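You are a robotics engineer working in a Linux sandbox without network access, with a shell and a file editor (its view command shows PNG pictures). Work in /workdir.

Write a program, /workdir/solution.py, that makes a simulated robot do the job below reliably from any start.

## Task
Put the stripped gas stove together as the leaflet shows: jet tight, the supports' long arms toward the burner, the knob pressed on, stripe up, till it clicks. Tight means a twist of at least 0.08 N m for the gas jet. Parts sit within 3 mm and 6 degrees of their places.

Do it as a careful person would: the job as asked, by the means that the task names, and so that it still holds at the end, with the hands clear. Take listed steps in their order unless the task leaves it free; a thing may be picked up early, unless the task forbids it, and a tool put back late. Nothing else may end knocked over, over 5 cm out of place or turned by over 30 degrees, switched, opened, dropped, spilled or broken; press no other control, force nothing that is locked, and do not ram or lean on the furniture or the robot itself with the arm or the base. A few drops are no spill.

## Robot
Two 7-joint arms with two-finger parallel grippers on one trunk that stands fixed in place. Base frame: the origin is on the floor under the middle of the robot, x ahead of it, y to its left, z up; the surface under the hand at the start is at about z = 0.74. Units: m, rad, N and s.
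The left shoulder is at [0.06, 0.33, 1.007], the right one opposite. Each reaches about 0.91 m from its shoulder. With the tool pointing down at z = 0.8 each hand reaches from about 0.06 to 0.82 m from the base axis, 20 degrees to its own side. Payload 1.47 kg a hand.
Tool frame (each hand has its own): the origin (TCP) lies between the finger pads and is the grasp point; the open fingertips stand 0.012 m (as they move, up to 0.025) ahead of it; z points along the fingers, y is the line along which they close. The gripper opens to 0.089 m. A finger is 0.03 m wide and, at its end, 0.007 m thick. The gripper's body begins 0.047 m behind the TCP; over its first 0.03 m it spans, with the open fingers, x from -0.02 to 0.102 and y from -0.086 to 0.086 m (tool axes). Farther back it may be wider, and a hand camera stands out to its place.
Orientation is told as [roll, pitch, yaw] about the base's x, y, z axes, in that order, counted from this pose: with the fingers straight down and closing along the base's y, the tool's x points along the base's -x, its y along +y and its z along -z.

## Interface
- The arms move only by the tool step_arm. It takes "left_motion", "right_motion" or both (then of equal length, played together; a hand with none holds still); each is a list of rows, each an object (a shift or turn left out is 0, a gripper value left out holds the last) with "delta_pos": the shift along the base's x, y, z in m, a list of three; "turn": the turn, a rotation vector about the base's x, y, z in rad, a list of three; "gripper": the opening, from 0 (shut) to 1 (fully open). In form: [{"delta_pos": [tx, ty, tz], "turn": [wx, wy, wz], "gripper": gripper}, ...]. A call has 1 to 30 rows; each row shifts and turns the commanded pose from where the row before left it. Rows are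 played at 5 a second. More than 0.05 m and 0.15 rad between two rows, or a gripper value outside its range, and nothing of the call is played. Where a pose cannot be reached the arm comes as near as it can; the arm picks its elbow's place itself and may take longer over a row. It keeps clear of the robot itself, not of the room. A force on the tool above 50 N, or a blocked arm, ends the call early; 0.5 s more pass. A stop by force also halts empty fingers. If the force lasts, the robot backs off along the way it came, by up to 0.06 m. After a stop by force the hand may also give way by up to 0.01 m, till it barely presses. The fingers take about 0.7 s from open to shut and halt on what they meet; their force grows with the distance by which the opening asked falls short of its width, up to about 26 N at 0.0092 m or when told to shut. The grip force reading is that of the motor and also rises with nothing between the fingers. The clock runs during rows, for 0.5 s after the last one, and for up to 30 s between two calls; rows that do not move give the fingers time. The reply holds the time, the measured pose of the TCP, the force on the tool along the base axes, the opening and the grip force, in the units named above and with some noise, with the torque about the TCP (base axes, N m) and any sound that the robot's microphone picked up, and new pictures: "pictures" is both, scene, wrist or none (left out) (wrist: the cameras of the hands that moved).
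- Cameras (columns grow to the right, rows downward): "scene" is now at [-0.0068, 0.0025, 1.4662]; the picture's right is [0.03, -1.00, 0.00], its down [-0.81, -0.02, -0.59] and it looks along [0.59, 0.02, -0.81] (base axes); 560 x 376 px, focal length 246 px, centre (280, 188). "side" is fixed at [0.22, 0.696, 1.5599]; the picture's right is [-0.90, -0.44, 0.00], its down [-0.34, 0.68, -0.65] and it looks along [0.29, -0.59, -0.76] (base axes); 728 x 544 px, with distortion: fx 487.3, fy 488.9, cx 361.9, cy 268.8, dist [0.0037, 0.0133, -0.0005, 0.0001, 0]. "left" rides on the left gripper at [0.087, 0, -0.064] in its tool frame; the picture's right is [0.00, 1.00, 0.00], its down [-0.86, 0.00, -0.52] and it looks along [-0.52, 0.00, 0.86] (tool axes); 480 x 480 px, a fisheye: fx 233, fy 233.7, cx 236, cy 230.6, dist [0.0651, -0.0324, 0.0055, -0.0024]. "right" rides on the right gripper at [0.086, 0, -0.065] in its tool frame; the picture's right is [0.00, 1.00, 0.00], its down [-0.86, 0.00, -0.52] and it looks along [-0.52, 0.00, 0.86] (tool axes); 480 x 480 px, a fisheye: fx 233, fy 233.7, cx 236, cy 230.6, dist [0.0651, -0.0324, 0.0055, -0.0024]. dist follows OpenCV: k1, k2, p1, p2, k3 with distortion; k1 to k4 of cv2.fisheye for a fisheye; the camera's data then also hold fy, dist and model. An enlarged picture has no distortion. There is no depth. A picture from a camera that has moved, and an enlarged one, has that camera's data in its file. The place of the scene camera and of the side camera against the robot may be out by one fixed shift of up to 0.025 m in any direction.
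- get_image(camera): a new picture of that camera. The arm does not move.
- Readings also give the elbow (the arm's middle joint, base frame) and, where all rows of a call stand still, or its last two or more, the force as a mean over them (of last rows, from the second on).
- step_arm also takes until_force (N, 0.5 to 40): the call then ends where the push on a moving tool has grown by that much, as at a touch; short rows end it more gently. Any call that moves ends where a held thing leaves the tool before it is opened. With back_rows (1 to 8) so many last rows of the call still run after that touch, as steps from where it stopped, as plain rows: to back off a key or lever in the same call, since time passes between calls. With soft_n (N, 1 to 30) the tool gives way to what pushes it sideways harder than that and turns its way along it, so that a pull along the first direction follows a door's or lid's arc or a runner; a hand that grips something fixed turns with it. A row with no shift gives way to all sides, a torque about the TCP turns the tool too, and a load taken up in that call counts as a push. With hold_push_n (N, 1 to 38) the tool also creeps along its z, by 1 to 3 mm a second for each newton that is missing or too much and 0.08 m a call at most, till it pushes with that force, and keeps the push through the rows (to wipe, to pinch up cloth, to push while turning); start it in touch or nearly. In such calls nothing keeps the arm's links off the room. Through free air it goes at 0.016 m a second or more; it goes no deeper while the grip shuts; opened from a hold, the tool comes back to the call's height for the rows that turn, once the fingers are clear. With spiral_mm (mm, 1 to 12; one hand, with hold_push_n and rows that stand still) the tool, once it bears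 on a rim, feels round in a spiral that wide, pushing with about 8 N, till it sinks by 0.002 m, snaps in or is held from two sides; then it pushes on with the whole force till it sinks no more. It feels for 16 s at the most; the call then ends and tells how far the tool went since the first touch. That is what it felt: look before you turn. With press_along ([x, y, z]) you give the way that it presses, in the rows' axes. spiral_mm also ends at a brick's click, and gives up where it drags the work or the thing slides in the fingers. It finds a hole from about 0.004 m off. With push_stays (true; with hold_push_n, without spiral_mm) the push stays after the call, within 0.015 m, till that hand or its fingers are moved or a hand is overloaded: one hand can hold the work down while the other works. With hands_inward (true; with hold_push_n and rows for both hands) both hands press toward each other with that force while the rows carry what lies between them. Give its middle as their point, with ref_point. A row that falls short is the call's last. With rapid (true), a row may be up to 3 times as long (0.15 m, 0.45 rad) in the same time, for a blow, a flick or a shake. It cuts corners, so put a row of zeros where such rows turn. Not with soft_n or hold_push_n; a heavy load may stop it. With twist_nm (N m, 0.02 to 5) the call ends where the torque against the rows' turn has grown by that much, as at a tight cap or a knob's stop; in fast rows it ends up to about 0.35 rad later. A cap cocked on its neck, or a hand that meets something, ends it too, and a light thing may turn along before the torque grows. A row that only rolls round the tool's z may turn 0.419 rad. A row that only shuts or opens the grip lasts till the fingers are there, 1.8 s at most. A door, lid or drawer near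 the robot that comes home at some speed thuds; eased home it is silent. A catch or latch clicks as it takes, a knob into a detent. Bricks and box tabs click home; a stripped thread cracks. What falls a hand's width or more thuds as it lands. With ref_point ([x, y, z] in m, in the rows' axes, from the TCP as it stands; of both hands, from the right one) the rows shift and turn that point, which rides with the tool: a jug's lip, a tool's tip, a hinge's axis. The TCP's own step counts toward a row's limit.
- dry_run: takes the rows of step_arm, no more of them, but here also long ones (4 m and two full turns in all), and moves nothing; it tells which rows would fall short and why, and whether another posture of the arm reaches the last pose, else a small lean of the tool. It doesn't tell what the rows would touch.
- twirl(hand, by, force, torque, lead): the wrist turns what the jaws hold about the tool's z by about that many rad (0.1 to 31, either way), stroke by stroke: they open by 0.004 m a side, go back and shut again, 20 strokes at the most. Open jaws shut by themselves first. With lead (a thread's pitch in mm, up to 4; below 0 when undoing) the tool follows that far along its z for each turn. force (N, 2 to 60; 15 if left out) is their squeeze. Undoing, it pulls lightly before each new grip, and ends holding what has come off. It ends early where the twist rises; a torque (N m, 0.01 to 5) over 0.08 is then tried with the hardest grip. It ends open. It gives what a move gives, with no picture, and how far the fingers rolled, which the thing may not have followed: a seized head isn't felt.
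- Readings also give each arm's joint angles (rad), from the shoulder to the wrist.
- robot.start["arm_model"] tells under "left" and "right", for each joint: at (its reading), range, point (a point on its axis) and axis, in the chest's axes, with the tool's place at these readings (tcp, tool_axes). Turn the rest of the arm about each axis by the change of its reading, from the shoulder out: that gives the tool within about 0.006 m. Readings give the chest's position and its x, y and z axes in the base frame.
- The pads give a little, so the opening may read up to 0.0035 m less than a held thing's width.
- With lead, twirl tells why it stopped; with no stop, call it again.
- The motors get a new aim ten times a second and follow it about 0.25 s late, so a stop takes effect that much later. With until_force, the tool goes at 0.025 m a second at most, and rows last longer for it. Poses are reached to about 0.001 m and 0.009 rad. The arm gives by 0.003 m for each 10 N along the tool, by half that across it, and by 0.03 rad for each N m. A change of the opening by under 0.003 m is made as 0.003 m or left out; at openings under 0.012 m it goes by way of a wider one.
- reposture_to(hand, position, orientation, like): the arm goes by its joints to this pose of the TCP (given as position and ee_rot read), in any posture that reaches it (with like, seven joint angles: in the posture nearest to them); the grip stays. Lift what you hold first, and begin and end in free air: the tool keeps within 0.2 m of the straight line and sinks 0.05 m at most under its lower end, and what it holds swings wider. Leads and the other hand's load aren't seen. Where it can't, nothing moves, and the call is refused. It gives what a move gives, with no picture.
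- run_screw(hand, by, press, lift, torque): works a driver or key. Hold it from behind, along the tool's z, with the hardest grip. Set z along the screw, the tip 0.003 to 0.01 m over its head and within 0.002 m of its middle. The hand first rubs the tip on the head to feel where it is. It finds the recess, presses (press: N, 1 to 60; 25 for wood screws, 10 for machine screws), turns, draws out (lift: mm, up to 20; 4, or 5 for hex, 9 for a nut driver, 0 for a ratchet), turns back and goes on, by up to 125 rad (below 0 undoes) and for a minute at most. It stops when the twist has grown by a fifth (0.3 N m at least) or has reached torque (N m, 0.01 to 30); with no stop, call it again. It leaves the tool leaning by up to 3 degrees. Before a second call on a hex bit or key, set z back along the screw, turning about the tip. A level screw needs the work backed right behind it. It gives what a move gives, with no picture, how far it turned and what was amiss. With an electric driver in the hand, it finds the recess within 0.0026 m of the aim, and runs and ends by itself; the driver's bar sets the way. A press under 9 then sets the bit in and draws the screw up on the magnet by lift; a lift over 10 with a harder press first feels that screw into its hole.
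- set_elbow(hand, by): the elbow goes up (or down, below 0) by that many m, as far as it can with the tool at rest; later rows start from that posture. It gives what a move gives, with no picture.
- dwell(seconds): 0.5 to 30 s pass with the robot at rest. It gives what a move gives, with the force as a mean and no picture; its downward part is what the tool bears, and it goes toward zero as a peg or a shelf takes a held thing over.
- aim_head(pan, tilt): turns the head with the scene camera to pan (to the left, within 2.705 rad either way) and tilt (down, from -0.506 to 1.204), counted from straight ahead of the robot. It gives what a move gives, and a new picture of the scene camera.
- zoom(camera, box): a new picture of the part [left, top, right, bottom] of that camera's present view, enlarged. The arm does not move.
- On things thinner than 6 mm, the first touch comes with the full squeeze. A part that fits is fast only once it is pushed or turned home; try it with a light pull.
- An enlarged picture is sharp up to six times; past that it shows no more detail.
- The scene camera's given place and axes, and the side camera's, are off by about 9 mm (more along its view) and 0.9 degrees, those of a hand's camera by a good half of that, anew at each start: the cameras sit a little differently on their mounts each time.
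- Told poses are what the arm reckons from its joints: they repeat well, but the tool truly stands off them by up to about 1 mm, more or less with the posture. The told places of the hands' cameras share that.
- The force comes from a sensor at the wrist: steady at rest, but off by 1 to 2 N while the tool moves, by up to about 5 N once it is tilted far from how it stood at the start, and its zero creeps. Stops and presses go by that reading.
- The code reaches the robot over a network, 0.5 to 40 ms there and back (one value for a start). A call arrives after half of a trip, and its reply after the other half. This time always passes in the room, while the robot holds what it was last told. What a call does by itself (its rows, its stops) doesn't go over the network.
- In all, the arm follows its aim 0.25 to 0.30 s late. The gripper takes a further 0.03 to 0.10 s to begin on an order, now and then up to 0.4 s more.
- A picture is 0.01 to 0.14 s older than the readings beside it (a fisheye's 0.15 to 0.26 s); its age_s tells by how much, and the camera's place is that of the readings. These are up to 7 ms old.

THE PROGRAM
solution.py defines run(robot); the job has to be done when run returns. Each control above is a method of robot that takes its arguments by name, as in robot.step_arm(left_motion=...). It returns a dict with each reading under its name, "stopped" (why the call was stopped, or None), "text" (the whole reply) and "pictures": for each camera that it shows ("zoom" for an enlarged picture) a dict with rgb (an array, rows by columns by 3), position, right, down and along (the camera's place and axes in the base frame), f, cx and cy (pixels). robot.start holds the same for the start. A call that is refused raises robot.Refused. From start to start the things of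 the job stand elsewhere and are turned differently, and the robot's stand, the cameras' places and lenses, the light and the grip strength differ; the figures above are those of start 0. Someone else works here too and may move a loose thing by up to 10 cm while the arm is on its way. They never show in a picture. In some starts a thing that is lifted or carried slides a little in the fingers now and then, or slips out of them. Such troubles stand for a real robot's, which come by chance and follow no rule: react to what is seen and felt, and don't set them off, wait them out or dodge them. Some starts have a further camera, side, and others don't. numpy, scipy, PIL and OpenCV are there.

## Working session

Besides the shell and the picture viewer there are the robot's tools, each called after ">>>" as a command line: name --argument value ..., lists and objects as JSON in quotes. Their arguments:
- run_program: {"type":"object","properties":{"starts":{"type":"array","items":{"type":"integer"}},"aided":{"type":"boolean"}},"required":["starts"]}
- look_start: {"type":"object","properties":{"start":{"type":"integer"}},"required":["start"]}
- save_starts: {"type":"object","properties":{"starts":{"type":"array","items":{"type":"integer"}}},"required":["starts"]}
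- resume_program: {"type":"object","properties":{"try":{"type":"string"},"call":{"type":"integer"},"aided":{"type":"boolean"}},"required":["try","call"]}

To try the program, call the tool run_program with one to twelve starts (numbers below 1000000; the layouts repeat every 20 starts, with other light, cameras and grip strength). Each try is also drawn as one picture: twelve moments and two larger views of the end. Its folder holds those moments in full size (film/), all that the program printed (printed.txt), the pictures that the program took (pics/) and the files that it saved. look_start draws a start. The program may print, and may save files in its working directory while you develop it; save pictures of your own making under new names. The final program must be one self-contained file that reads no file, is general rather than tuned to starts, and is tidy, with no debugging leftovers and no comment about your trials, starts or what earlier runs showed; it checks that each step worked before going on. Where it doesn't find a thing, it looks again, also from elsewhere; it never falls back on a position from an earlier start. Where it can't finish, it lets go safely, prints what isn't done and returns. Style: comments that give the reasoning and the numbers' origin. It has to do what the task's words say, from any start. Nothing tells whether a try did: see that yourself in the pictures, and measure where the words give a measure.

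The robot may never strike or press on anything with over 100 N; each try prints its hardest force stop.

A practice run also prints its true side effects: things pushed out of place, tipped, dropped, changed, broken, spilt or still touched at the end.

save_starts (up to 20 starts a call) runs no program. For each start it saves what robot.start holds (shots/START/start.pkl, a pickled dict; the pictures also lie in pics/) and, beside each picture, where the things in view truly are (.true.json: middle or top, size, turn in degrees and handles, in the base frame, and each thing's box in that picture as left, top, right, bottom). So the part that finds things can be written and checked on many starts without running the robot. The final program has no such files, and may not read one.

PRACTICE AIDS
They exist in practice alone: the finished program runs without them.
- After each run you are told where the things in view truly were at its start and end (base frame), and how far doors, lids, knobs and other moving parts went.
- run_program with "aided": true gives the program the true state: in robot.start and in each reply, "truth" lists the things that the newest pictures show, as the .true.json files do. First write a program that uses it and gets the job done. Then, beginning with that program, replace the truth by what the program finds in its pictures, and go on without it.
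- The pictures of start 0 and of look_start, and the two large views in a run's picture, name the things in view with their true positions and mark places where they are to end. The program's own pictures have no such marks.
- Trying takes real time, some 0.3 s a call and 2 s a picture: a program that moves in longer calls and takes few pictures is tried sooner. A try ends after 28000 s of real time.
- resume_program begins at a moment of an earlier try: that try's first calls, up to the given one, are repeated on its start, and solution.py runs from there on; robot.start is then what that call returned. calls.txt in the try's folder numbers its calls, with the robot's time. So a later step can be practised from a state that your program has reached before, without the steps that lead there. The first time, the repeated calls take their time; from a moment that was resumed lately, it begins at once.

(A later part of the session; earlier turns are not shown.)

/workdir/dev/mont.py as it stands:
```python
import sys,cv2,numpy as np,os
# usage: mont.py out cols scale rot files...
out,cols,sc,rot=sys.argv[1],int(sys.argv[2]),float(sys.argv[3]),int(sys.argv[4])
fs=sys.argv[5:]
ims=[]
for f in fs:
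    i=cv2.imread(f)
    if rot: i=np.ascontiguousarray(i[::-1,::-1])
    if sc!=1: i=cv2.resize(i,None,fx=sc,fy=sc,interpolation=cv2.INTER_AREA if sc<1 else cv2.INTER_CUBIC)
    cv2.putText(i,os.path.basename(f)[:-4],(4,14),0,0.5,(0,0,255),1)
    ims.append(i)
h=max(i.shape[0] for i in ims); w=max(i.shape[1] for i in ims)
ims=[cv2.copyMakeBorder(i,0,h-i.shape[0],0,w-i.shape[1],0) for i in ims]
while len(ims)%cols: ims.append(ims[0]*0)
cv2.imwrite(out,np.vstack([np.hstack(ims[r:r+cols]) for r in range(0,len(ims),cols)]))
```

View /workdir/view/k511.png

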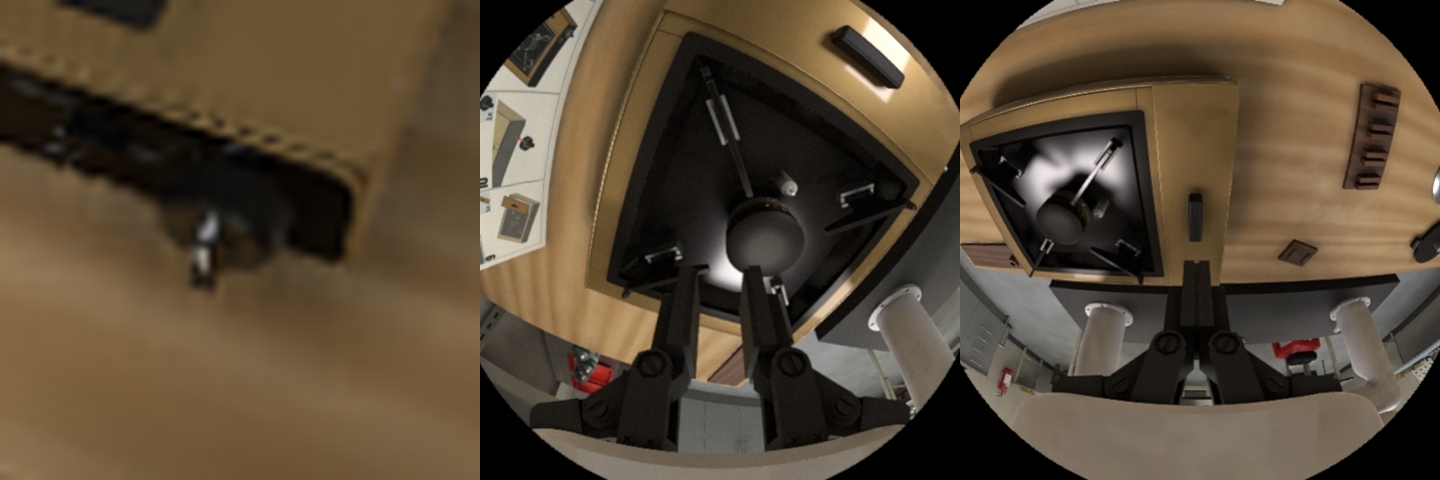

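>>> run_program --starts '[600,601,602,603,604,605,606,607,608,609,610,611]'

```text
start 600: the program ran to its end; ended at 1015 s after 672 calls; force stops 0; side effects: none; picture: runs/047_start600/film.png
truly, at the start (base frame, m): stripped gas stove middle [0.498, 0.086, 0.779], turned -174.0 degrees; spark igniter middle [0.364, 0.331, 0.78], turned -95.0 degrees; drip pan middle [0.605, 0.433, 0.754], turned -88.0 degrees; burner cup middle [0.735, -0.249, 0.766], turned 24.0 degrees; burner crown middle [0.375, 0.466, 0.756], turned -95.0 degrees; burner cap middle [0.566, -0.394, 0.748], turned -78.0 degrees; canister bay cover middle [0.543, -0.129, 0.753], turned -90.0 degrees; pan support middle [0.463, -0.253, 0.775], turned -82.0 degrees; pan support middle [0.503, -0.248, 0.775], turned -82.0 degrees; pan support middle [0.542, -0.242, 0.775], turned -82.0 degrees; pan support middle [0.582, -0.237, 0.775], turned -82.0 degrees; gas jet middle [0.368, 0.381, 0.757], turned -95.0 degrees; gas knob middle [0.387, -0.246, 0.768], turned -70.0 degrees; knob rest middle [0.393, -0.244, 0.746], turned -70.0 degrees; support rack middle [0.523, -0.252, 0.751], turned -82.0 degrees; burner parts board middle [0.37, 0.406, 0.753], turned -95.0 degrees
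truly, at the end (base frame, m): stripped gas stove middle [0.498, 0.086, 0.779], turned -174.0 degrees; spark igniter middle [0.479, 0.078, 0.794], turned -104.0 degrees; drip pan middle [0.52, 0.082, 0.807], turned -174.0 degrees; burner cup middle [0.521, 0.082, 0.795], turned 15.0 degrees; burner crown middle [0.52, 0.082, 0.823], turned 163.0 degrees; burner cap middle [0.52, 0.082, 0.833], turned -86.0 degrees; canister bay cover middle [0.368, 0.068, 0.823], turned 6.0 degrees; pan support middle [0.455, 0.135, 0.823], turned 141.0 degrees; pan support middle [0.466, 0.017, 0.823], turned -129.0 degrees; pan support middle [0.585, 0.029, 0.823], turned -39.0 degrees; pan support middle [0.573, 0.147, 0.823], turned 51.0 degrees; gas jet middle [0.52, 0.082, 0.779], turned -44.0 degrees; gas knob middle [0.358, 0.215, 0.781], turned -174.0 degrees; burner parts board middle [0.37, 0.406, 0.753], turned -95.0 degrees; upper baking plate middle [0.42, -0.707, 0.766], turned -90.0 degrees; knob rest middle [0.393, -0.245, 0.746], turned -71.0 degrees
Looking again: the drip pan slipped from the fingers.
The stove is together.

start 601: the program ran to its end; ended at 1234 s after 811 calls; force stops 0; side effects: none; picture: runs/047_start601/film.png
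truly, at the start (base frame, m): stripped gas stove middle [0.481, 0.19, 0.779], turned -90.0 degrees; spark igniter middle [0.316, 0.452, 0.78], turned -87.0 degrees; drip pan middle [0.503, 0.507, 0.754], turned -90.0 degrees; burner cup middle [0.586, -0.317, 0.766], turned -8.0 degrees; burner crown middle [0.309, 0.587, 0.756], turned -87.0 degrees; burner cap middle [0.364, -0.251, 0.748], turned 148.0 degrees; canister bay cover middle [0.492, -0.045, 0.753], turned -90.0 degrees; pan support middle [0.561, -0.13, 0.775], turned -124.0 degrees; pan support middle [0.595, -0.153, 0.775], turned -124.0 degrees; pan support middle [0.628, -0.175, 0.775], turned -124.0 degrees; pan support middle [0.661, -0.197, 0.775], turned -124.0 degrees; gas jet middle [0.314, 0.502, 0.757], turned -87.0 degrees; gas knob middle [0.304, -0.147, 0.768], turned -87.0 degrees; knob rest middle [0.31, -0.146, 0.746], turned -87.0 degrees; support rack middle [0.607, -0.17, 0.751], turned -124.0 degrees; heat cover middle [0.542, -0.45, 0.751], turned -90.0 degrees
truly, at the end (base frame, m): stripped gas stove middle [0.421, 0.216, 0.779], turned -88.0 degrees; spark igniter middle [0.428, 0.196, 0.794], turned 170.0 degrees; drip pan middle [0.426, 0.238, 0.807], turned -88.0 degrees; burner cup middle [0.427, 0.237, 0.795], turned 46.0 degrees; burner crown middle [0.427, 0.237, 0.823], turned -136.0 degrees; burner cap middle [0.427, 0.237, 0.833], turned -173.0 degrees; canister bay cover middle [0.431, 0.085, 0.823], turned -88.0 degrees; pan support middle [0.365, 0.295, 0.823], turned 136.0 degrees; pan support middle [0.487, 0.18, 0.823], turned -44.0 degrees; pan support middle [0.369, 0.177, 0.823], turned -133.0 degrees; pan support middle [0.484, 0.298, 0.823],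 turned 47.0 degrees; gas jet middle [0.427, 0.237, 0.779], turned -124.0 degrees; gas knob middle [0.283, 0.085, 0.781], turned -88.0 degrees; burner parts board middle [0.312, 0.527, 0.753], turned -87.0 degrees; upper baking plate middle [0.37, -0.607, 0.766], turned -90.0 degrees; heat cover middle [0.542, -0.45, 0.751], turned -90.0 degrees
Looking again: the stove has moved.
The stove is together.

start 602: the program ran to its end; ended at 924 s after 621 calls; force stops 0; side effects: none; picture: runs/047_start602/film.png
truly, at the start (base frame, m): stripped gas stove middle [0.481, 0.19, 0.779], turned -90.0 degrees; spark igniter middle [0.328, 0.429, 0.78], turned -98.0 degrees; drip pan middle [0.614, 0.499, 0.754], turned 85.0 degrees; burner cup middle [0.622, -0.291, 0.766], turned -5.0 degrees; burner crown middle [0.348, 0.562, 0.756], turned -98.0 degrees; burner cap middle [0.284, 0.045, 0.748], turned -56.0 degrees; canister bay cover middle [0.515, -0.051, 0.753], turned -90.0 degrees; pan support middle [0.423, -0.149, 0.775], turned -93.0 degrees; pan support middle [0.463, -0.152, 0.775], turned -93.0 degrees; pan support middle [0.503, -0.154, 0.775], turned -93.0 degrees; pan support middle [0.543, -0.156, 0.775], turned -93.0 degrees; gas jet middle [0.335, 0.478, 0.757], turned -98.0 degrees; gas knob middle [0.307, -0.164, 0.768], turned -64.0 degrees; support rack middle [0.482, -0.16, 0.751], turned -93.0 degrees; heat cover middle [0.542, -0.45, 0.751], turned -90.0 degrees; knob rest middle [0.312, -0.162, 0.746], turned -64.0 degrees
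truly, at the end (base frame, m): stripped gas stove middle [0.479, 0.19, 0.779], turned -90.0 degrees; spark igniter middle [0.485, 0.17, 0.794], turned -112.0 degrees; drip pan middle [0.486, 0.211, 0.807], turned -90.0 degrees; burner cup middle [0.486, 0.212, 0.795], turned 46.0 degrees; burner crown middle [0.486, 0.211, 0.823], turned -152.0 degrees; burner cap middle [0.485, 0.211, 0.833], turned 10.0 degrees; canister bay cover middle [0.486, 0.059, 0.823], turned -90.0 degrees; pan support middle [0.546, 0.152, 0.823], turned -45.0 degrees; pan support middle [0.427, 0.152, 0.823], turned -135.0 degrees; pan support middle [0.545, 0.27, 0.823], turned 45.0 degrees; pan support middle [0.426, 0.27, 0.823], turned 135.0 degrees; gas jet middle [0.485, 0.211, 0.779], turned -111.0 degrees; gas knob middle [0.337, 0.064, 0.781], turned -90.0 degrees; burner parts board middle [0.339, 0.503, 0.753], turned -98.0 degrees; upper baking plate middle [0.37, -0.607, 0.766], turned -90.0 degrees; heat cover middle [0.542, -0.45, 0.751], turned -90.0 degrees
The stove is together.

start 603: the program ran to its end; ended at 1041 s after 671 calls; force stops 0; side effects: none; picture: runs/047_start603/film.png
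truly, at the start (base frame, m): stripped gas stove middle [0.531, 0.14, 0.779], turned -90.0 degrees; spark igniter middle [0.388, 0.384, 0.78], turned -84.0 degrees; drip pan middle [0.59, 0.46, 0.754], turned -95.0 degrees; burner cup middle [0.699, -0.354, 0.766], turned -131.0 degrees; burner crown middle [0.373, 0.518, 0.756], turned -84.0 degrees; burner cap middle [0.436, -0.274, 0.748], turned 153.0 degrees; canister bay cover middle [0.586, -0.101, 0.753], turned 94.0 degrees; pan support middle [0.542, -0.223, 0.775], turned -90.0 degrees; pan support middle [0.582, -0.223, 0.775], turned -90.0 degrees; pan support middle [0.622, -0.223, 0.775], turned -90.0 degrees; pan support middle [0.662, -0.223, 0.775], turned -90.0 degrees; gas jet middle [0.382, 0.434, 0.757], turned -84.0 degrees; gas knob middle [0.387, -0.103, 0.768], turned -72.0 degrees; knob rest middle [0.392, -0.102, 0.746], turned -72.0 degrees; support rack middle [0.602, -0.23, 0.751], turned -90.0 degrees
truly, at the end (base frame, m): stripped gas stove middle [0.53, 0.14, 0.779], turned -90.0 degrees; spark igniter middle [0.537, 0.12, 0.794], turned -128.0 degrees; drip pan middle [0.537, 0.161, 0.807], turned -90.0 degrees; burner cup middle [0.537, 0.161, 0.795], turned -70.0 degrees; burner crown middle [0.537, 0.161, 0.823], turned -127.0 degrees; burner cap middle [0.537, 0.162, 0.833], turned -151.0 degrees; canister bay cover middle [0.537, 0.007, 0.823], turned 90.0 degrees; pan support middle [0.478, 0.22, 0.823], turned 135.0 degrees; pan support middle [0.477, 0.102, 0.823], turned -135.0 degrees; pan support middle [0.596, 0.221, 0.823], turned 45.0 degrees; pan support middle [0.596, 0.102, 0.823], turned -45.0 degrees; gas jet middle [0.536, 0.161, 0.779], turned -112.0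 degrees; gas knob middle [0.388, 0.014, 0.781], turned -90.0 degrees; burner parts board middle [0.379, 0.458, 0.753], turned -84.0 degrees; upper baking plate middle [0.42, -0.657, 0.766], turned -90.0 degrees; heat cover middle [0.592, -0.5, 0.751], turned -90.0 degrees
Looking again: the cup has moved.
The stove is together.

start 604: the program ran to its end; ended at 1776 s after 1157 calls; force stops 0; side effects: none; picture: runs/047_start604/film.png
truly, at the start (base frame, m): stripped gas stove middle [0.581, 0.136, 0.779], turned -175.0 degrees; spark igniter middle [0.521, 0.363, 0.78], turned -94.0 degrees; drip pan middle [0.727, 0.45, 0.754], turned -109.0 degrees; burner cup middle [0.631, -0.351, 0.766], turned 173.0 degrees; burner crown middle [0.53, 0.498, 0.756], turned -94.0 degrees; burner cap middle [0.606, -0.257, 0.748], turned -37.0 degrees; canister bay cover middle [0.602, -0.088, 0.753], turned -90.0 degrees; pan support middle [0.735, -0.201, 0.775], turned -111.0 degrees; pan support middle [0.773, -0.215, 0.775], turned -111.0 degrees; pan support middle [0.81, -0.229, 0.775], turned -111.0 degrees; pan support middle [0.848, -0.243, 0.775], turned -111.0 degrees; gas jet middle [0.524, 0.413, 0.757], turned -94.0 degrees; gas knob middle [0.474, -0.197, 0.768], turned -72.0 degrees; knob rest middle [0.479, -0.195, 0.746], turned -72.0 degrees
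truly, at the end (base frame, m): stripped gas stove middle [0.581, 0.136, 0.779], turned -175.0 degrees; spark igniter middle [0.562, 0.129, 0.794], turned -86.0 degrees; drip pan middle [0.604, 0.132, 0.807], turned -175.0 degrees; burner cup middle [0.603, 0.132, 0.795], turned 165.0 degrees; burner crown middle [0.604, 0.133, 0.823], turned -90.0 degrees; burner cap middle [0.605, 0.133, 0.833], turned -132.0 degrees; canister bay cover middle [0.451, 0.119, 0.823], turned -175.0 degrees; pan support middle [0.539, 0.185, 0.823], turned 140.0 degrees; pan support middle [0.657, 0.197, 0.823], turned 50.0 degrees; pan support middle [0.55, 0.067, 0.823], turned -130.0 degrees; pan support middle [0.668, 0.078, 0.823], turned -40.0 degrees; gas jet middle [0.603, 0.132, 0.779], turned -37.0 degrees; gas knob middle [0.444, 0.267, 0.781], turned -175.0 degrees; burner parts board middle [0.526, 0.438, 0.753], turned -94.0 degrees; upper baking plate middle [0.52, -0.657, 0.766], turned -90.0 degrees
Looking again: the cap has moved.
Looking again: the cap met no seat.
Looking again: the cap slipped from the fingers.
Looking again: the cap met no seat.
Looking again: the support slipped from the fingers.
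Looking again: the support has moved.
The stove is together.

start 605: the program ran to its end; ended at 1059 s after 729 calls; force stops 0; side effects: none; picture: runs/047_start605/film.png
truly, at the start (base frame, m): stripped gas stove middle [0.481, 0.19, 0.779], turned -90.0 degrees; spark igniter middle [0.321, 0.421, 0.78], turned -88.0 degrees; drip pan middle [0.537, 0.507, 0.754], turned -10.0 degrees; burner cup middle [0.678, 0.066, 0.766], turned 93.0 degrees; burner crown middle [0.316, 0.556, 0.756], turned -88.0 degrees; burner cap middle [0.325, -0.023, 0.748], turned 88.0 degrees; canister bay cover middle [0.517, -0.048, 0.753], turned -94.0 degrees; pan support middle [0.566, -0.155, 0.775], turned -106.0 degrees; pan support middle [0.604, -0.167, 0.775], turned -106.0 degrees; pan support middle [0.642, -0.178, 0.775], turned -106.0 degrees; pan support middle [0.681, -0.189, 0.775], turned -106.0 degrees; gas jet middle [0.319, 0.471, 0.757], turned -88.0 degrees; gas knob middle [0.438, -0.153, 0.768], turned -76.0 degrees; knob rest middle [0.443, -0.152, 0.746], turned -76.0 degrees; support rack middle [0.621, -0.179, 0.751], turned -106.0 degrees; heat cover middle [0.542, -0.45, 0.751], turned -90.0 degrees
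truly, at the end (base frame, m): stripped gas stove middle [0.479, 0.189, 0.779], turned -90.0 degrees; spark igniter middle [0.485, 0.169, 0.794], turned -117.0 degrees; drip pan middle [0.485, 0.21, 0.807], turned -90.0 degrees; burner cup middle [0.486, 0.211, 0.795], turned 69.0 degrees; burner crown middle [0.485, 0.211, 0.823], turned -151.0 degrees; burner cap middle [0.486, 0.211, 0.833], turned 131.0 degrees; canister bay cover middle [0.486, 0.056, 0.823], turned -90.0 degrees; pan support middle [0.425, 0.269, 0.823], turned 135.0 degrees; pan support middle [0.426, 0.151, 0.823], turned -135.0 degrees; pan support middle [0.545, 0.269, 0.823], turned 45.0 degrees; pan support middle [0.545, 0.15, 0.823], turned -45.0 degrees; gas jet middle [0.486, 0.21, 0.779], turned -101.0 degrees; gas knob middle [0.337, 0.064, 0.781], turned -90.0 degrees; burner parts board middle [0.318, 0.496, 0.753], turned -88.0 degrees; upper baking plate middle [0.37, -0.607, 0.766], turned -90.0 degrees; heat cover middle [0.542, -0.45, 0.751], turned -90.0 degrees
Looking again: the support doesn't sit in its place.
The stove is together.

start 606: the program ran to its end; ended at 997 s after 671 calls; force stops 0; side effects: none; picture: runs/047_start606/film.png
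truly, at the start (base frame, m): stripped gas stove middle [0.531, 0.24, 0.779], turned -90.0 degrees; spark igniter middle [0.363, 0.484, 0.78], turned -92.0 degrees; drip pan middle [0.579, 0.555, 0.754], turned -80.0 degrees; burner cup middle [0.735, -0.042, 0.766], turned 1.0 degrees; burner crown middle [0.368, 0.619, 0.756], turned -92.0 degrees; burner cap middle [0.452, -0.252, 0.748], turned 129.0 degrees; canister bay cover middle [0.542, 0.005, 0.753], turned -90.0 degrees; pan support middle [0.606, -0.165, 0.775], turned -83.0 degrees; pan support middle [0.646, -0.161, 0.775], turned -83.0 degrees; pan support middle [0.686, -0.156, 0.775], turned -83.0 degrees; pan support middle [0.725, -0.151, 0.775], turned -83.0 degrees; gas jet middle [0.365, 0.534, 0.757], turned -92.0 degrees; gas knob middle [0.416, -0.086, 0.768], turned -98.0 degrees; knob rest middle [0.421, -0.087, 0.746], turned -98.0 degrees
truly, at the end (base frame, m): stripped gas stove middle [0.53, 0.24, 0.779], turned -90.0 degrees; spark igniter middle [0.536, 0.22, 0.794], turned -122.0 degrees; drip pan middle [0.537, 0.26, 0.807], turned -90.0 degrees; burner cup middle [0.537, 0.26, 0.795], turned 49.0 degrees; burner crown middle [0.537, 0.259, 0.823], turned -156.0 degrees; burner cap middle [0.538, 0.259, 0.833], turned 172.0 degrees; canister bay cover middle [0.537, 0.108, 0.823], turned -90.0 degrees; pan support middle [0.477, 0.32, 0.823], turned 135.0 degrees; pan support middle [0.596, 0.319, 0.823], turned 45.0 degrees; pan support middle [0.477, 0.202, 0.823], turned -135.0 degrees; pan support middle [0.596, 0.201, 0.823], turned -45.0 degrees; gas jet middle [0.536, 0.261, 0.779], turned -102.0 degrees; gas knob middle [0.388, 0.114, 0.781], turned -90.0 degrees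; burner parts board middle [0.366, 0.559, 0.753], turned -92.0 degrees; upper baking plate middle [0.42, -0.557, 0.766], turned -90.0 degrees; heat cover middle [0.592, -0.4, 0.751], turned -90.0 degrees
Looking again: the cup has moved.
The stove is together.

start 607: the program ran to its end; ended at 908 s after 619 calls; force stops 0; side effects: none; picture: runs/047_start607/film.png
truly, at the start (base frame, m): stripped gas stove middle [0.481, 0.19, 0.779], turned -90.0 degrees; spark igniter middle [0.334, 0.415, 0.78], turned -90.0 degrees; drip pan middle [0.527, 0.496, 0.754], turned -88.0 degrees; burner cup middle [0.353, -0.288, 0.766], turned 6.0 degrees; burner crown middle [0.334, 0.55, 0.756], turned -90.0 degrees; burner cap middle [0.454, -0.229, 0.748], turned -163.0 degrees; canister bay cover middle [0.699, -0.061, 0.753], turned -90.0 degrees; pan support middle [0.533, -0.192, 0.775], turned -86.0 degrees; pan support middle [0.573, -0.19, 0.775], turned -86.0 degrees; pan support middle [0.613, -0.187, 0.775], turned -86.0 degrees; pan support middle [0.653, -0.184, 0.775], turned -86.0 degrees; gas jet middle [0.334, 0.465, 0.757], turned -90.0 degrees; gas knob middle [0.347, -0.158, 0.768], turned -108.0 degrees; knob rest middle [0.352, -0.16, 0.746], turned -108.0 degrees; support rack middle [0.594, -0.195, 0.751], turned -86.0 degrees
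truly, at the end (base frame, m): stripped gas stove middle [0.48, 0.19, 0.779], turned -90.0 degrees; spark igniter middle [0.486, 0.17, 0.794], turned -121.0 degrees; drip pan middle [0.487, 0.211, 0.807], turned -90.0 degrees; burner cup middle [0.486, 0.21, 0.795], turned 52.0 degrees; burner crown middle [0.487, 0.21, 0.823], turned -150.0 degrees; burner cap middle [0.487, 0.21, 0.833], turned -121.0 degrees; canister bay cover middle [0.486, 0.058, 0.823], turned -90.0 degrees; pan support middle [0.427, 0.271, 0.823], turned 135.0 degrees; pan support middle [0.546, 0.27, 0.823], turned 45.0 degrees; pan support middle [0.427, 0.152, 0.823], turned -135.0 degrees; pan support middle [0.546, 0.152, 0.823], turned -45.0 degrees; gas jet middle [0.486, 0.211, 0.779], turned 140.0 degrees; gas knob middle [0.337, 0.064, 0.781], turned -90.0 degrees; burner parts board middle [0.334, 0.49, 0.753], turned -90.0 degrees; upper baking plate middle [0.37, -0.607, 0.766], turned -90.0 degrees; heat cover middle [0.542, -0.45, 0.751], turned -90.0 degrees
The stove is together.

start 608: the program ran to its end; ended at 925 s after 630 calls; force stops 0; side effects: none; picture: runs/047_start608/film.png
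truly, at the start (base frame, m): stripped gas stove middle [0.481, 0.14, 0.779], turned -90.0 degrees; spark igniter middle [0.333, 0.395, 0.78], turned -88.0 degrees; drip pan middle [0.551, 0.458, 0.754], turned -86.0 degrees; burner cup middle [0.497, -0.333, 0.766], turned -23.0 degrees; burner crown middle [0.329, 0.53, 0.756], turned -88.0 degrees; burner cap middle [0.378, -0.311, 0.748], turned 163.0 degrees; canister bay cover middle [0.521, -0.107, 0.753], turned -90.0 degrees; pan support middle [0.524, -0.204, 0.775], turned -99.0 degrees; pan support middle [0.564, -0.21, 0.775], turned -99.0 degrees; pan support middle [0.603, -0.217, 0.775], turned -99.0 degrees; pan support middle [0.643, -0.223, 0.775], turned -99.0 degrees; gas jet middle [0.331, 0.445, 0.757], turned -88.0 degrees; gas knob middle [0.309, -0.116, 0.768], turned -86.0 degrees; knob rest middle [0.314, -0.116, 0.746], turned -86.0 degrees; support rack middle [0.583, -0.22, 0.751], turned -99.0 degrees
truly, at the end (base frame, m): stripped gas stove middle [0.48, 0.141, 0.779], turned -90.0 degrees; spark igniter middle [0.486, 0.121, 0.794], turned -135.0 degrees; drip pan middle [0.487, 0.161, 0.807], turned -90.0 degrees; burner cup middle [0.487, 0.162, 0.795], turned 20.0 degrees; burner crown middle [0.488, 0.161, 0.823], turned -135.0 degrees; burner cap middle [0.488, 0.162, 0.833], turned -149.0 degrees; canister bay cover middle [0.487, 0.009, 0.823], turned -90.0 degrees; pan support middle [0.427, 0.221, 0.823], turned 135.0 degrees; pan support middle [0.428, 0.102, 0.823], turned -135.0 degrees; pan support middle [0.546, 0.102, 0.823], turned -45.0 degrees; pan support middle [0.546, 0.221, 0.823], turned 45.0 degrees; gas jet middle [0.486, 0.162, 0.779], turned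 -103.0 degrees; gas knob middle [0.338, 0.015, 0.781], turned -90.0 degrees; burner parts board middle [0.331, 0.47, 0.753], turned -88.0 degrees; upper baking plate middle [0.37, -0.657, 0.766], turned -90.0 degrees; heat cover middle [0.542, -0.5, 0.751], turned -90.0 degrees
The stove is together.

start 609: the program ran to its end; ended at 1228 s after 837 calls; force stops 0; side effects: none; picture: runs/047_start609/film.png
truly, at the start (base frame, m): stripped gas stove middle [0.581, 0.19, 0.779], turned -90.0 degrees; spark igniter middle [0.418, 0.434, 0.78], turned -88.0 degrees; drip pan middle [0.624, 0.499, 0.754], turned 91.0 degrees; burner cup middle [0.422, -0.309, 0.766], turned -159.0 degrees; burner crown middle [0.412, 0.569, 0.756], turned -88.0 degrees; burner cap middle [0.479, -0.201, 0.748], turned 129.0 degrees; canister bay cover middle [0.658, -0.039, 0.753], turned -88.0 degrees; pan support middle [0.632, -0.163, 0.775], turned -98.0 degrees; pan support middle [0.671, -0.168, 0.775], turned -98.0 degrees; pan support middle [0.711, -0.174, 0.775], turned -98.0 degrees; pan support middle [0.751, -0.179, 0.775], turned -98.0 degrees; gas jet middle [0.416, 0.484, 0.757], turned -88.0 degrees; gas knob middle [0.42, -0.062, 0.768], turned -82.0 degrees; knob rest middle [0.426, -0.062, 0.746], turned -82.0 degrees
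truly, at the end (base frame, m): stripped gas stove middle [0.58, 0.19, 0.779], turned -90.0 degrees; spark igniter middle [0.587, 0.17, 0.794], turned -103.0 degrees; drip pan middle [0.587, 0.211, 0.807], turned -90.0 degrees; burner cup middle [0.586, 0.21, 0.795], turned -155.0 degrees; burner crown middle [0.586, 0.21, 0.823], turned -140.0 degrees; burner cap middle [0.586, 0.21, 0.833], turned 155.0 degrees; canister bay cover middle [0.587, 0.058, 0.823], turned -90.0 degrees; pan support middle [0.528, 0.27, 0.823], turned 135.0 degrees; pan support middle [0.646, 0.269, 0.823], turned 45.0 degrees; pan support middle [0.527, 0.151, 0.823], turned -135.0 degrees; pan support middle [0.646, 0.151, 0.823], turned -45.0 degrees; gas jet middle [0.586, 0.211, 0.779], turned -100.0 degrees; gas knob middle [0.438, 0.064, 0.781], turned -90.0 degrees; burner parts board middle [0.415, 0.509, 0.753], turned -88.0 degrees; upper baking plate middle [0.47, -0.607, 0.766], turned -90.0 degrees
Looking again: the support met no seat.
The stove is together.

start 610: the program ran to its end; ended at 1217 s after 844 calls; force stops 0; side effects: none; picture: runs/047_start610/film.png
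truly, at the start (base frame, m): stripped gas stove middle [0.581, 0.09, 0.779], turned -90.0 degrees; spark igniter middle [0.414, 0.346, 0.78], turned -96.0 degrees; drip pan middle [0.687, 0.422, 0.754], turned -85.0 degrees; burner cup middle [0.843, -0.314, 0.766], turned 171.0 degrees; burner crown middle [0.428, 0.48, 0.756], turned -96.0 degrees; burner cap middle [0.501, -0.371, 0.748], turned -145.0 degrees; canister bay cover middle [0.592, -0.145, 0.753], turned -90.0 degrees; pan support middle [0.489, -0.239, 0.775], turned -90.0 degrees; pan support middle [0.529, -0.238, 0.775], turned -90.0 degrees; pan support middle [0.569, -0.238, 0.775], turned -90.0 degrees; pan support middle [0.609, -0.238, 0.775], turned -90.0 degrees; gas jet middle [0.419, 0.395, 0.757], turned -96.0 degrees; gas knob middle [0.402, -0.158, 0.768], turned -83.0 degrees; knob rest middle [0.408, -0.157, 0.746], turned -83.0 degrees; support rack middle [0.55, -0.245, 0.751], turned -90.0 degrees
truly, at the end (base frame, m): stripped gas stove middle [0.581, 0.09, 0.779], turned -90.0 degrees; spark igniter middle [0.587, 0.069, 0.794], turned -111.0 degrees; drip pan middle [0.588, 0.111, 0.807], turned -90.0 degrees; burner cup middle [0.588, 0.111, 0.795], turned -118.0 degrees; burner crown middle [0.588, 0.11, 0.823], turned -158.0 degrees; burner cap middle [0.588, 0.11, 0.833], turned -107.0 degrees; canister bay cover middle [0.587, -0.042, 0.823], turned -90.0 degrees; pan support middle [0.649, 0.17, 0.823], turned 45.0 degrees; pan support middle [0.529, 0.171, 0.823], turned 134.0 degrees; pan support middle [0.529, 0.052, 0.823], turned -135.0 degrees; pan support middle [0.648, 0.051, 0.823], turned -45.0 degrees; gas knob middle [0.438, -0.036, 0.781], turned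 -90.0 degrees; burner parts board middle [0.422, 0.42, 0.753], turned -96.0 degrees; upper baking plate middle [0.47, -0.707, 0.766], turned -90.0 degrees
Looking again: the crown slipped from the fingers.
Looking again: the cover slipped from the fingers.
The stove is together.

start 611: the program ran to its end; ended at 978 s after 655 calls; force stops 0; side effects: none; picture: runs/047_start611/film.png
truly, at the start (base frame, m): stripped gas stove middle [0.431, 0.24, 0.779], turned -90.0 degrees; spark igniter middle [0.269, 0.495, 0.78], turned -88.0 degrees; drip pan middle [0.512, 0.561, 0.754], turned 4.0 degrees; burner cup middle [0.548, -0.24, 0.766], turned -116.0 degrees; burner crown middle [0.264, 0.63, 0.756], turned -88.0 degrees; burner cap middle [0.31, -0.212, 0.748], turned -110.0 degrees; canister bay cover middle [0.48, -0.004, 0.753], turned -95.0 degrees; pan support middle [0.455, -0.138, 0.775], turned -83.0 degrees; pan support middle [0.495, -0.133, 0.775], turned -83.0 degrees; pan support middle [0.535, -0.128, 0.775], turned -83.0 degrees; pan support middle [0.574, -0.123, 0.775], turned -83.0 degrees; gas jet middle [0.267, 0.545, 0.757], turned -88.0 degrees; gas knob middle [0.288, -0.076, 0.768], turned -112.0 degrees; support rack middle [0.516, -0.138, 0.751], turned -83.0 degrees; knob rest middle [0.293, -0.078, 0.746], turned -112.0 degrees; leaflet middle [0.758, 0.231, 0.873], turned -91.0 degrees
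truly, at the end (base frame, m): stripped gas stove middle [0.43, 0.24, 0.779], turned -90.0 degrees; spark igniter middle [0.437, 0.22, 0.794], turned -133.0 degrees; drip pan middle [0.436, 0.261, 0.807], turned -90.0 degrees; burner cup middle [0.436, 0.262, 0.795], turned -75.0 degrees; burner crown middle [0.437, 0.261, 0.823], turned -168.0 degrees; burner cap middle [0.437, 0.261, 0.833], turned -51.0 degrees; canister bay cover middle [0.437, 0.108, 0.823], turned -90.0 degrees; pan support middle [0.496, 0.32, 0.823], turned 45.0 degrees; pan support middle [0.376, 0.202, 0.823], turned -135.0 degrees; pan support middle [0.377, 0.321, 0.823], turned 135.0 degrees; pan support middle [0.496, 0.202, 0.823], turned -45.0 degrees; gas jet middle [0.436, 0.261, 0.779], turned -100.0 degrees; gas knob middle [0.288, 0.114, 0.781], turned -90.0 degrees; upper baking plate middle [0.32, -0.557, 0.766], turned -90.0 degrees; burner parts board middle [0.266, 0.57, 0.753], turned -88.0 degrees; heat cover middle [0.492, -0.4, 0.751], turned -90.0 degrees
The stove is together.
```

```bash
cd /workdir; grep -n twirl runs/047_start610/calls.txt; ls runs/047_start610/pics | grep png | sort -n | tr '\n' ' ' | cut -c1-1500; echo; grep -n twirl runs/047_start601/calls.txt; ls runs/047_start601/film
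```

```text
121:121 167.1 s twirl
123:123 203.4 s twirl
125:125 232.8 s twirl
127:127 254.4 s twirl
000_left.png 000_right.png 000_scene.png 000_side.png 005_zoom.png 006_zoom.png 012_zoom.png 013_zoom.png 015_zoom.png 016_zoom.png 027_zoom.png 028_zoom.png 039_left.png 040_left.png 041_zoom.png 042_left.png 044_zoom.png 045_zoom.png 046_zoom.png 047_zoom.png 053_left.png 054_zoom.png 055_zoom.png 056_zoom.png 057_zoom.png 059_zoom.png 068_right.png 069_zoom.png 070_zoom.png 071_zoom.png 073_zoom.png 074_zoom.png 079_right.png 080_zoom.png 084_zoom.png 085_zoom.png 086_zoom.png 087_zoom.png 099_left.png 100_zoom.png 106_zoom.png 110_zoom.png 115_zoom.png 160_left.png 161_zoom.png 167_zoom.png 171_zoom.png 175_zoom.png 193_zoom.png 197_zoom.png 201_left.png 202_zoom.png 208_left.png 209_zoom.png 213_left.png 214_zoom.png 218_left.png 219_left.png 237_left.png 238_zoom.png 242_left.png 243_zoom.png 253_right.png 254_zoom.png 259_zoom.png 264_zoom.png 268_zoom.png 288_zoom.png 292_zoom.png 302_zoom.png 307_zoom.png 311_zoom.png 315_zoom.png 330_zoom.png 331_zoom.png 336_zoom.png 342_zoom.png 347_zoom.png 352_zoom.png 358_zoom.png 363_zoom.png 368_zoom.png 375_zoom.png 379_zoom.png 400_zoom.png 404_zoom.png 413_zoom.png 419_zoom.png 423_zoom.png 427_zoom.png 444_zoom.png 448_zoom.png 457_left.png 458_zoom.png 465_zoom.png 469_zoom.png 473_zoom.png 491_zoom.png 495_zoom.png 504_right.png 505_zoom.png 510_zoom.png 515_zoom.png 519_zoom.png 535_zoom.png 539_zoom.png 544_right.png 545_zoom.png 550_zoom.png 554_zoom.png 558_zoom.png 574_zoom.png 579_zoom.png 583_right.png 584_zoom.p

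204:204 313.4 s twirl
206:206 341.9 s twirl
208:208 378.0 s twirl
210:210 402.0 s twirl
00_0s.png
01_35s.png
02_71s.png
03_115s.png
04_182s.png
05_258s.png
06_378s.png
07_527s.png
08_737s.png
09_911s.png
10_1064s.png
11_1234s.png
```

View /workdir/runs/047_start601/film.png

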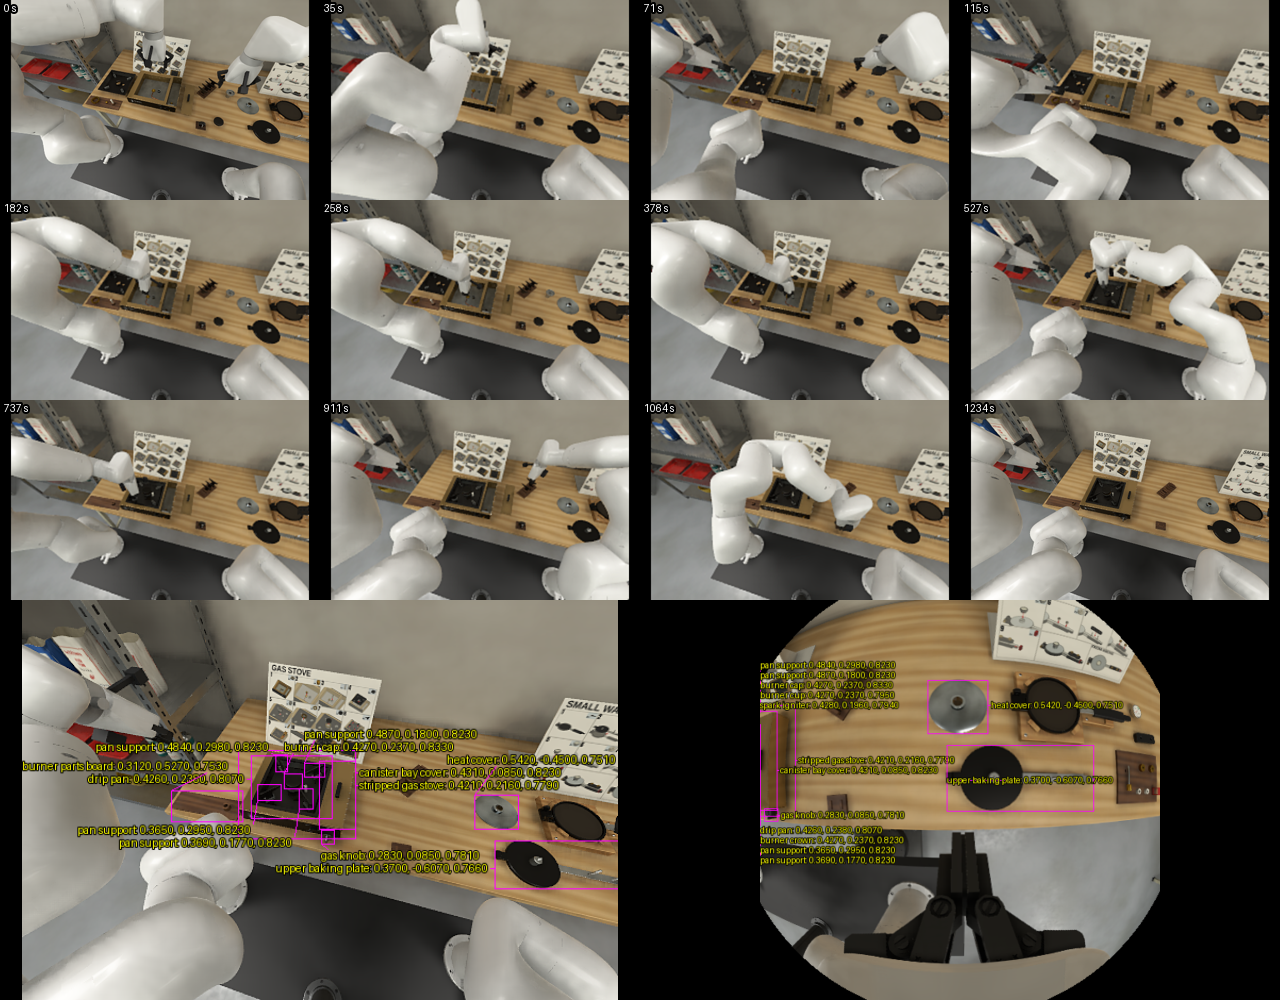

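```bash
cd /workdir; awk '$2>95 && $2<316' runs/047_start601/calls.txt | awk '{printf "%s:%s:%s ", $1,$2,$4}'; echo; ls runs/047_start601/pics | grep png | sort -n | tr '\n' ' ' | cut -c1-1200; P=runs/047_start610/pics; python3 dev/mont.py view/m610.png 3 0.8 0 $P/161_zoom.png $P/202_zoom.png $P/254_zoom.png
```

```text
87:97.0:step_arm 88:98.5:reposture_to 89:99.2:step_arm 90:100.2:dwell 91:100.2:get_image 92:100.2:zoom 93:101.1:get_image 94:101.2:zoom 95:108.1:step_arm 96:110.6:reposture_to 97:111.3:step_arm 98:112.3:dwell 99:112.3:zoom 100:115.2:step_arm 101:116.0:step_arm 102:117.0:dwell 103:117.0:zoom 104:118.8:step_arm 105:119.6:step_arm 106:120.6:dwell 107:120.6:zoom 108:135.3:step_arm 109:137.3:reposture_to 110:138.4:step_arm 111:139.4:dwell 112:139.4:get_image 113:139.5:zoom 114:141.0:step_arm 115:144.0:step_arm 116:145.0:step_arm 117:146.0:dwell 118:146.0:zoom 119:146.9:step_arm 120:148.1:reposture_to 121:148.8:step_arm 122:149.8:dwell 123:149.8:zoom 124:151.3:step_arm 125:153.8:step_arm 126:154.8:dwell 127:155.8:step_arm 128:156.8:dwell 129:159.3:step_arm 130:162.5:step_arm 131:163.5:step_arm 132:164.5:dwell 133:165.2:step_arm 134:166.2:dwell 135:171.0:step_arm 136:172.5:step_arm 137:173.2:step_arm 138:174.0:step_arm 139:175.0:dwell 140:178.8:step_arm 141:180.3:step_arm 142:181.0:step_arm 143:181.8:step_arm 144:182.8:dwell 145:186.7:step_arm 146:188.1:step_arm 147:188.8:step_arm 148:189.6:step_arm 149:190.6:dwell 150:194.7:step_arm 151:196.1:step_arm 152:196.8:step_arm 153:197.6:step_arm 154:198.6:dwell 155:202.5:step_arm 156:203.9:step_arm 157:204.6:step_arm 158:205.4:step_arm 159:206.4:dwell 160:210.3:step_arm 161:211.7:step_arm 162:212.4:step_arm 163:213.2:step_arm 164:214.2:dwell 165:218.4:step_arm 166:219.9:step_arm 167:220.6:step_arm 168:221.4:step_arm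 169:222.4:dwell 170:226.5:step_arm 171:227.9:step_arm 172:228.6:step_arm 173:229.4:step_arm 174:230.4:dwell 175:234.3:step_arm 176:235.7:step_arm 177:236.4:step_arm 178:237.2:step_arm 179:238.2:dwell 180:242.1:step_arm 181:243.5:step_arm 182:244.2:step_arm 183:245.0:step_arm 184:246.0:dwell 185:249.7:step_arm 186:251.2:step_arm 187:251.9:step_arm 188:252.7:step_arm 189:253.7:dwell 190:257.6:step_arm 191:259.1:step_arm 192:259.8:step_arm 193:260.6:step_arm 194:261.6:dwell 195:265.4:step_arm 196:266.8:step_arm 197:267.5:step_arm 198:268.2:step_arm 199:269.2:dwell 200:273.9:step_arm 201:275.4:step_arm 202:276.3:step_arm 203:277.1:step_arm 204:313.4:twirl 205:314.1:step_arm 
000_left.png 000_right.png 000_scene.png 000_side.png 005_zoom.png 006_zoom.png 012_zoom.png 013_zoom.png 015_zoom.png 016_zoom.png 027_zoom.png 028_zoom.png 039_left.png 040_left.png 041_zoom.png 042_left.png 044_zoom.png 045_zoom.png 046_zoom.png 047_zoom.png 048_zoom.png 054_left.png 055_zoom.png 056_zoom.png 057_zoom.png 067_right.png 068_zoom.png 069_zoom.png 070_zoom.png 071_zoom.png 076_right.png 081_zoom.png 082_zoom.png 083_zoom.png 084_zoom.png 095_left.png 096_zoom.png 107_left.png 108_zoom.png 109_left.png 110_zoom.png 116_zoom.png 121_zoom.png 125_zoom.png 131_left.png 132_zoom.png 138_zoom.png 143_zoom.png 252_left.png 253_zoom.png 258_zoom.png 262_zoom.png 267_zoom.png 284_zoom.png 288_zoom.png 292_left.png 293_zoom.png 298_left.png 299_zoom.png 304_left.png 305_zoom.png 309_left.png 310_left.png 327_left.png 328_zoom.png 332_left.png 333_zoom.png 344_right.png 345_zoom.png 351_zoom.png 355_zoom.png 359_zoom.png 378_zoom.png 382_zoom.png 392_zoom.png 398_zoom.png 402_zoom.png 406_zoom.png 424_zoom.png 428_zoom.png 432_zoom.png 438_zoom.png 443_zoom.png 447_zoom.png 463_zoom.png 467_zoom.png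 472_left.png 473_zoom.png 478_zoom.png 482_zoom.png 486_zoom.png 503_zoom.png
```

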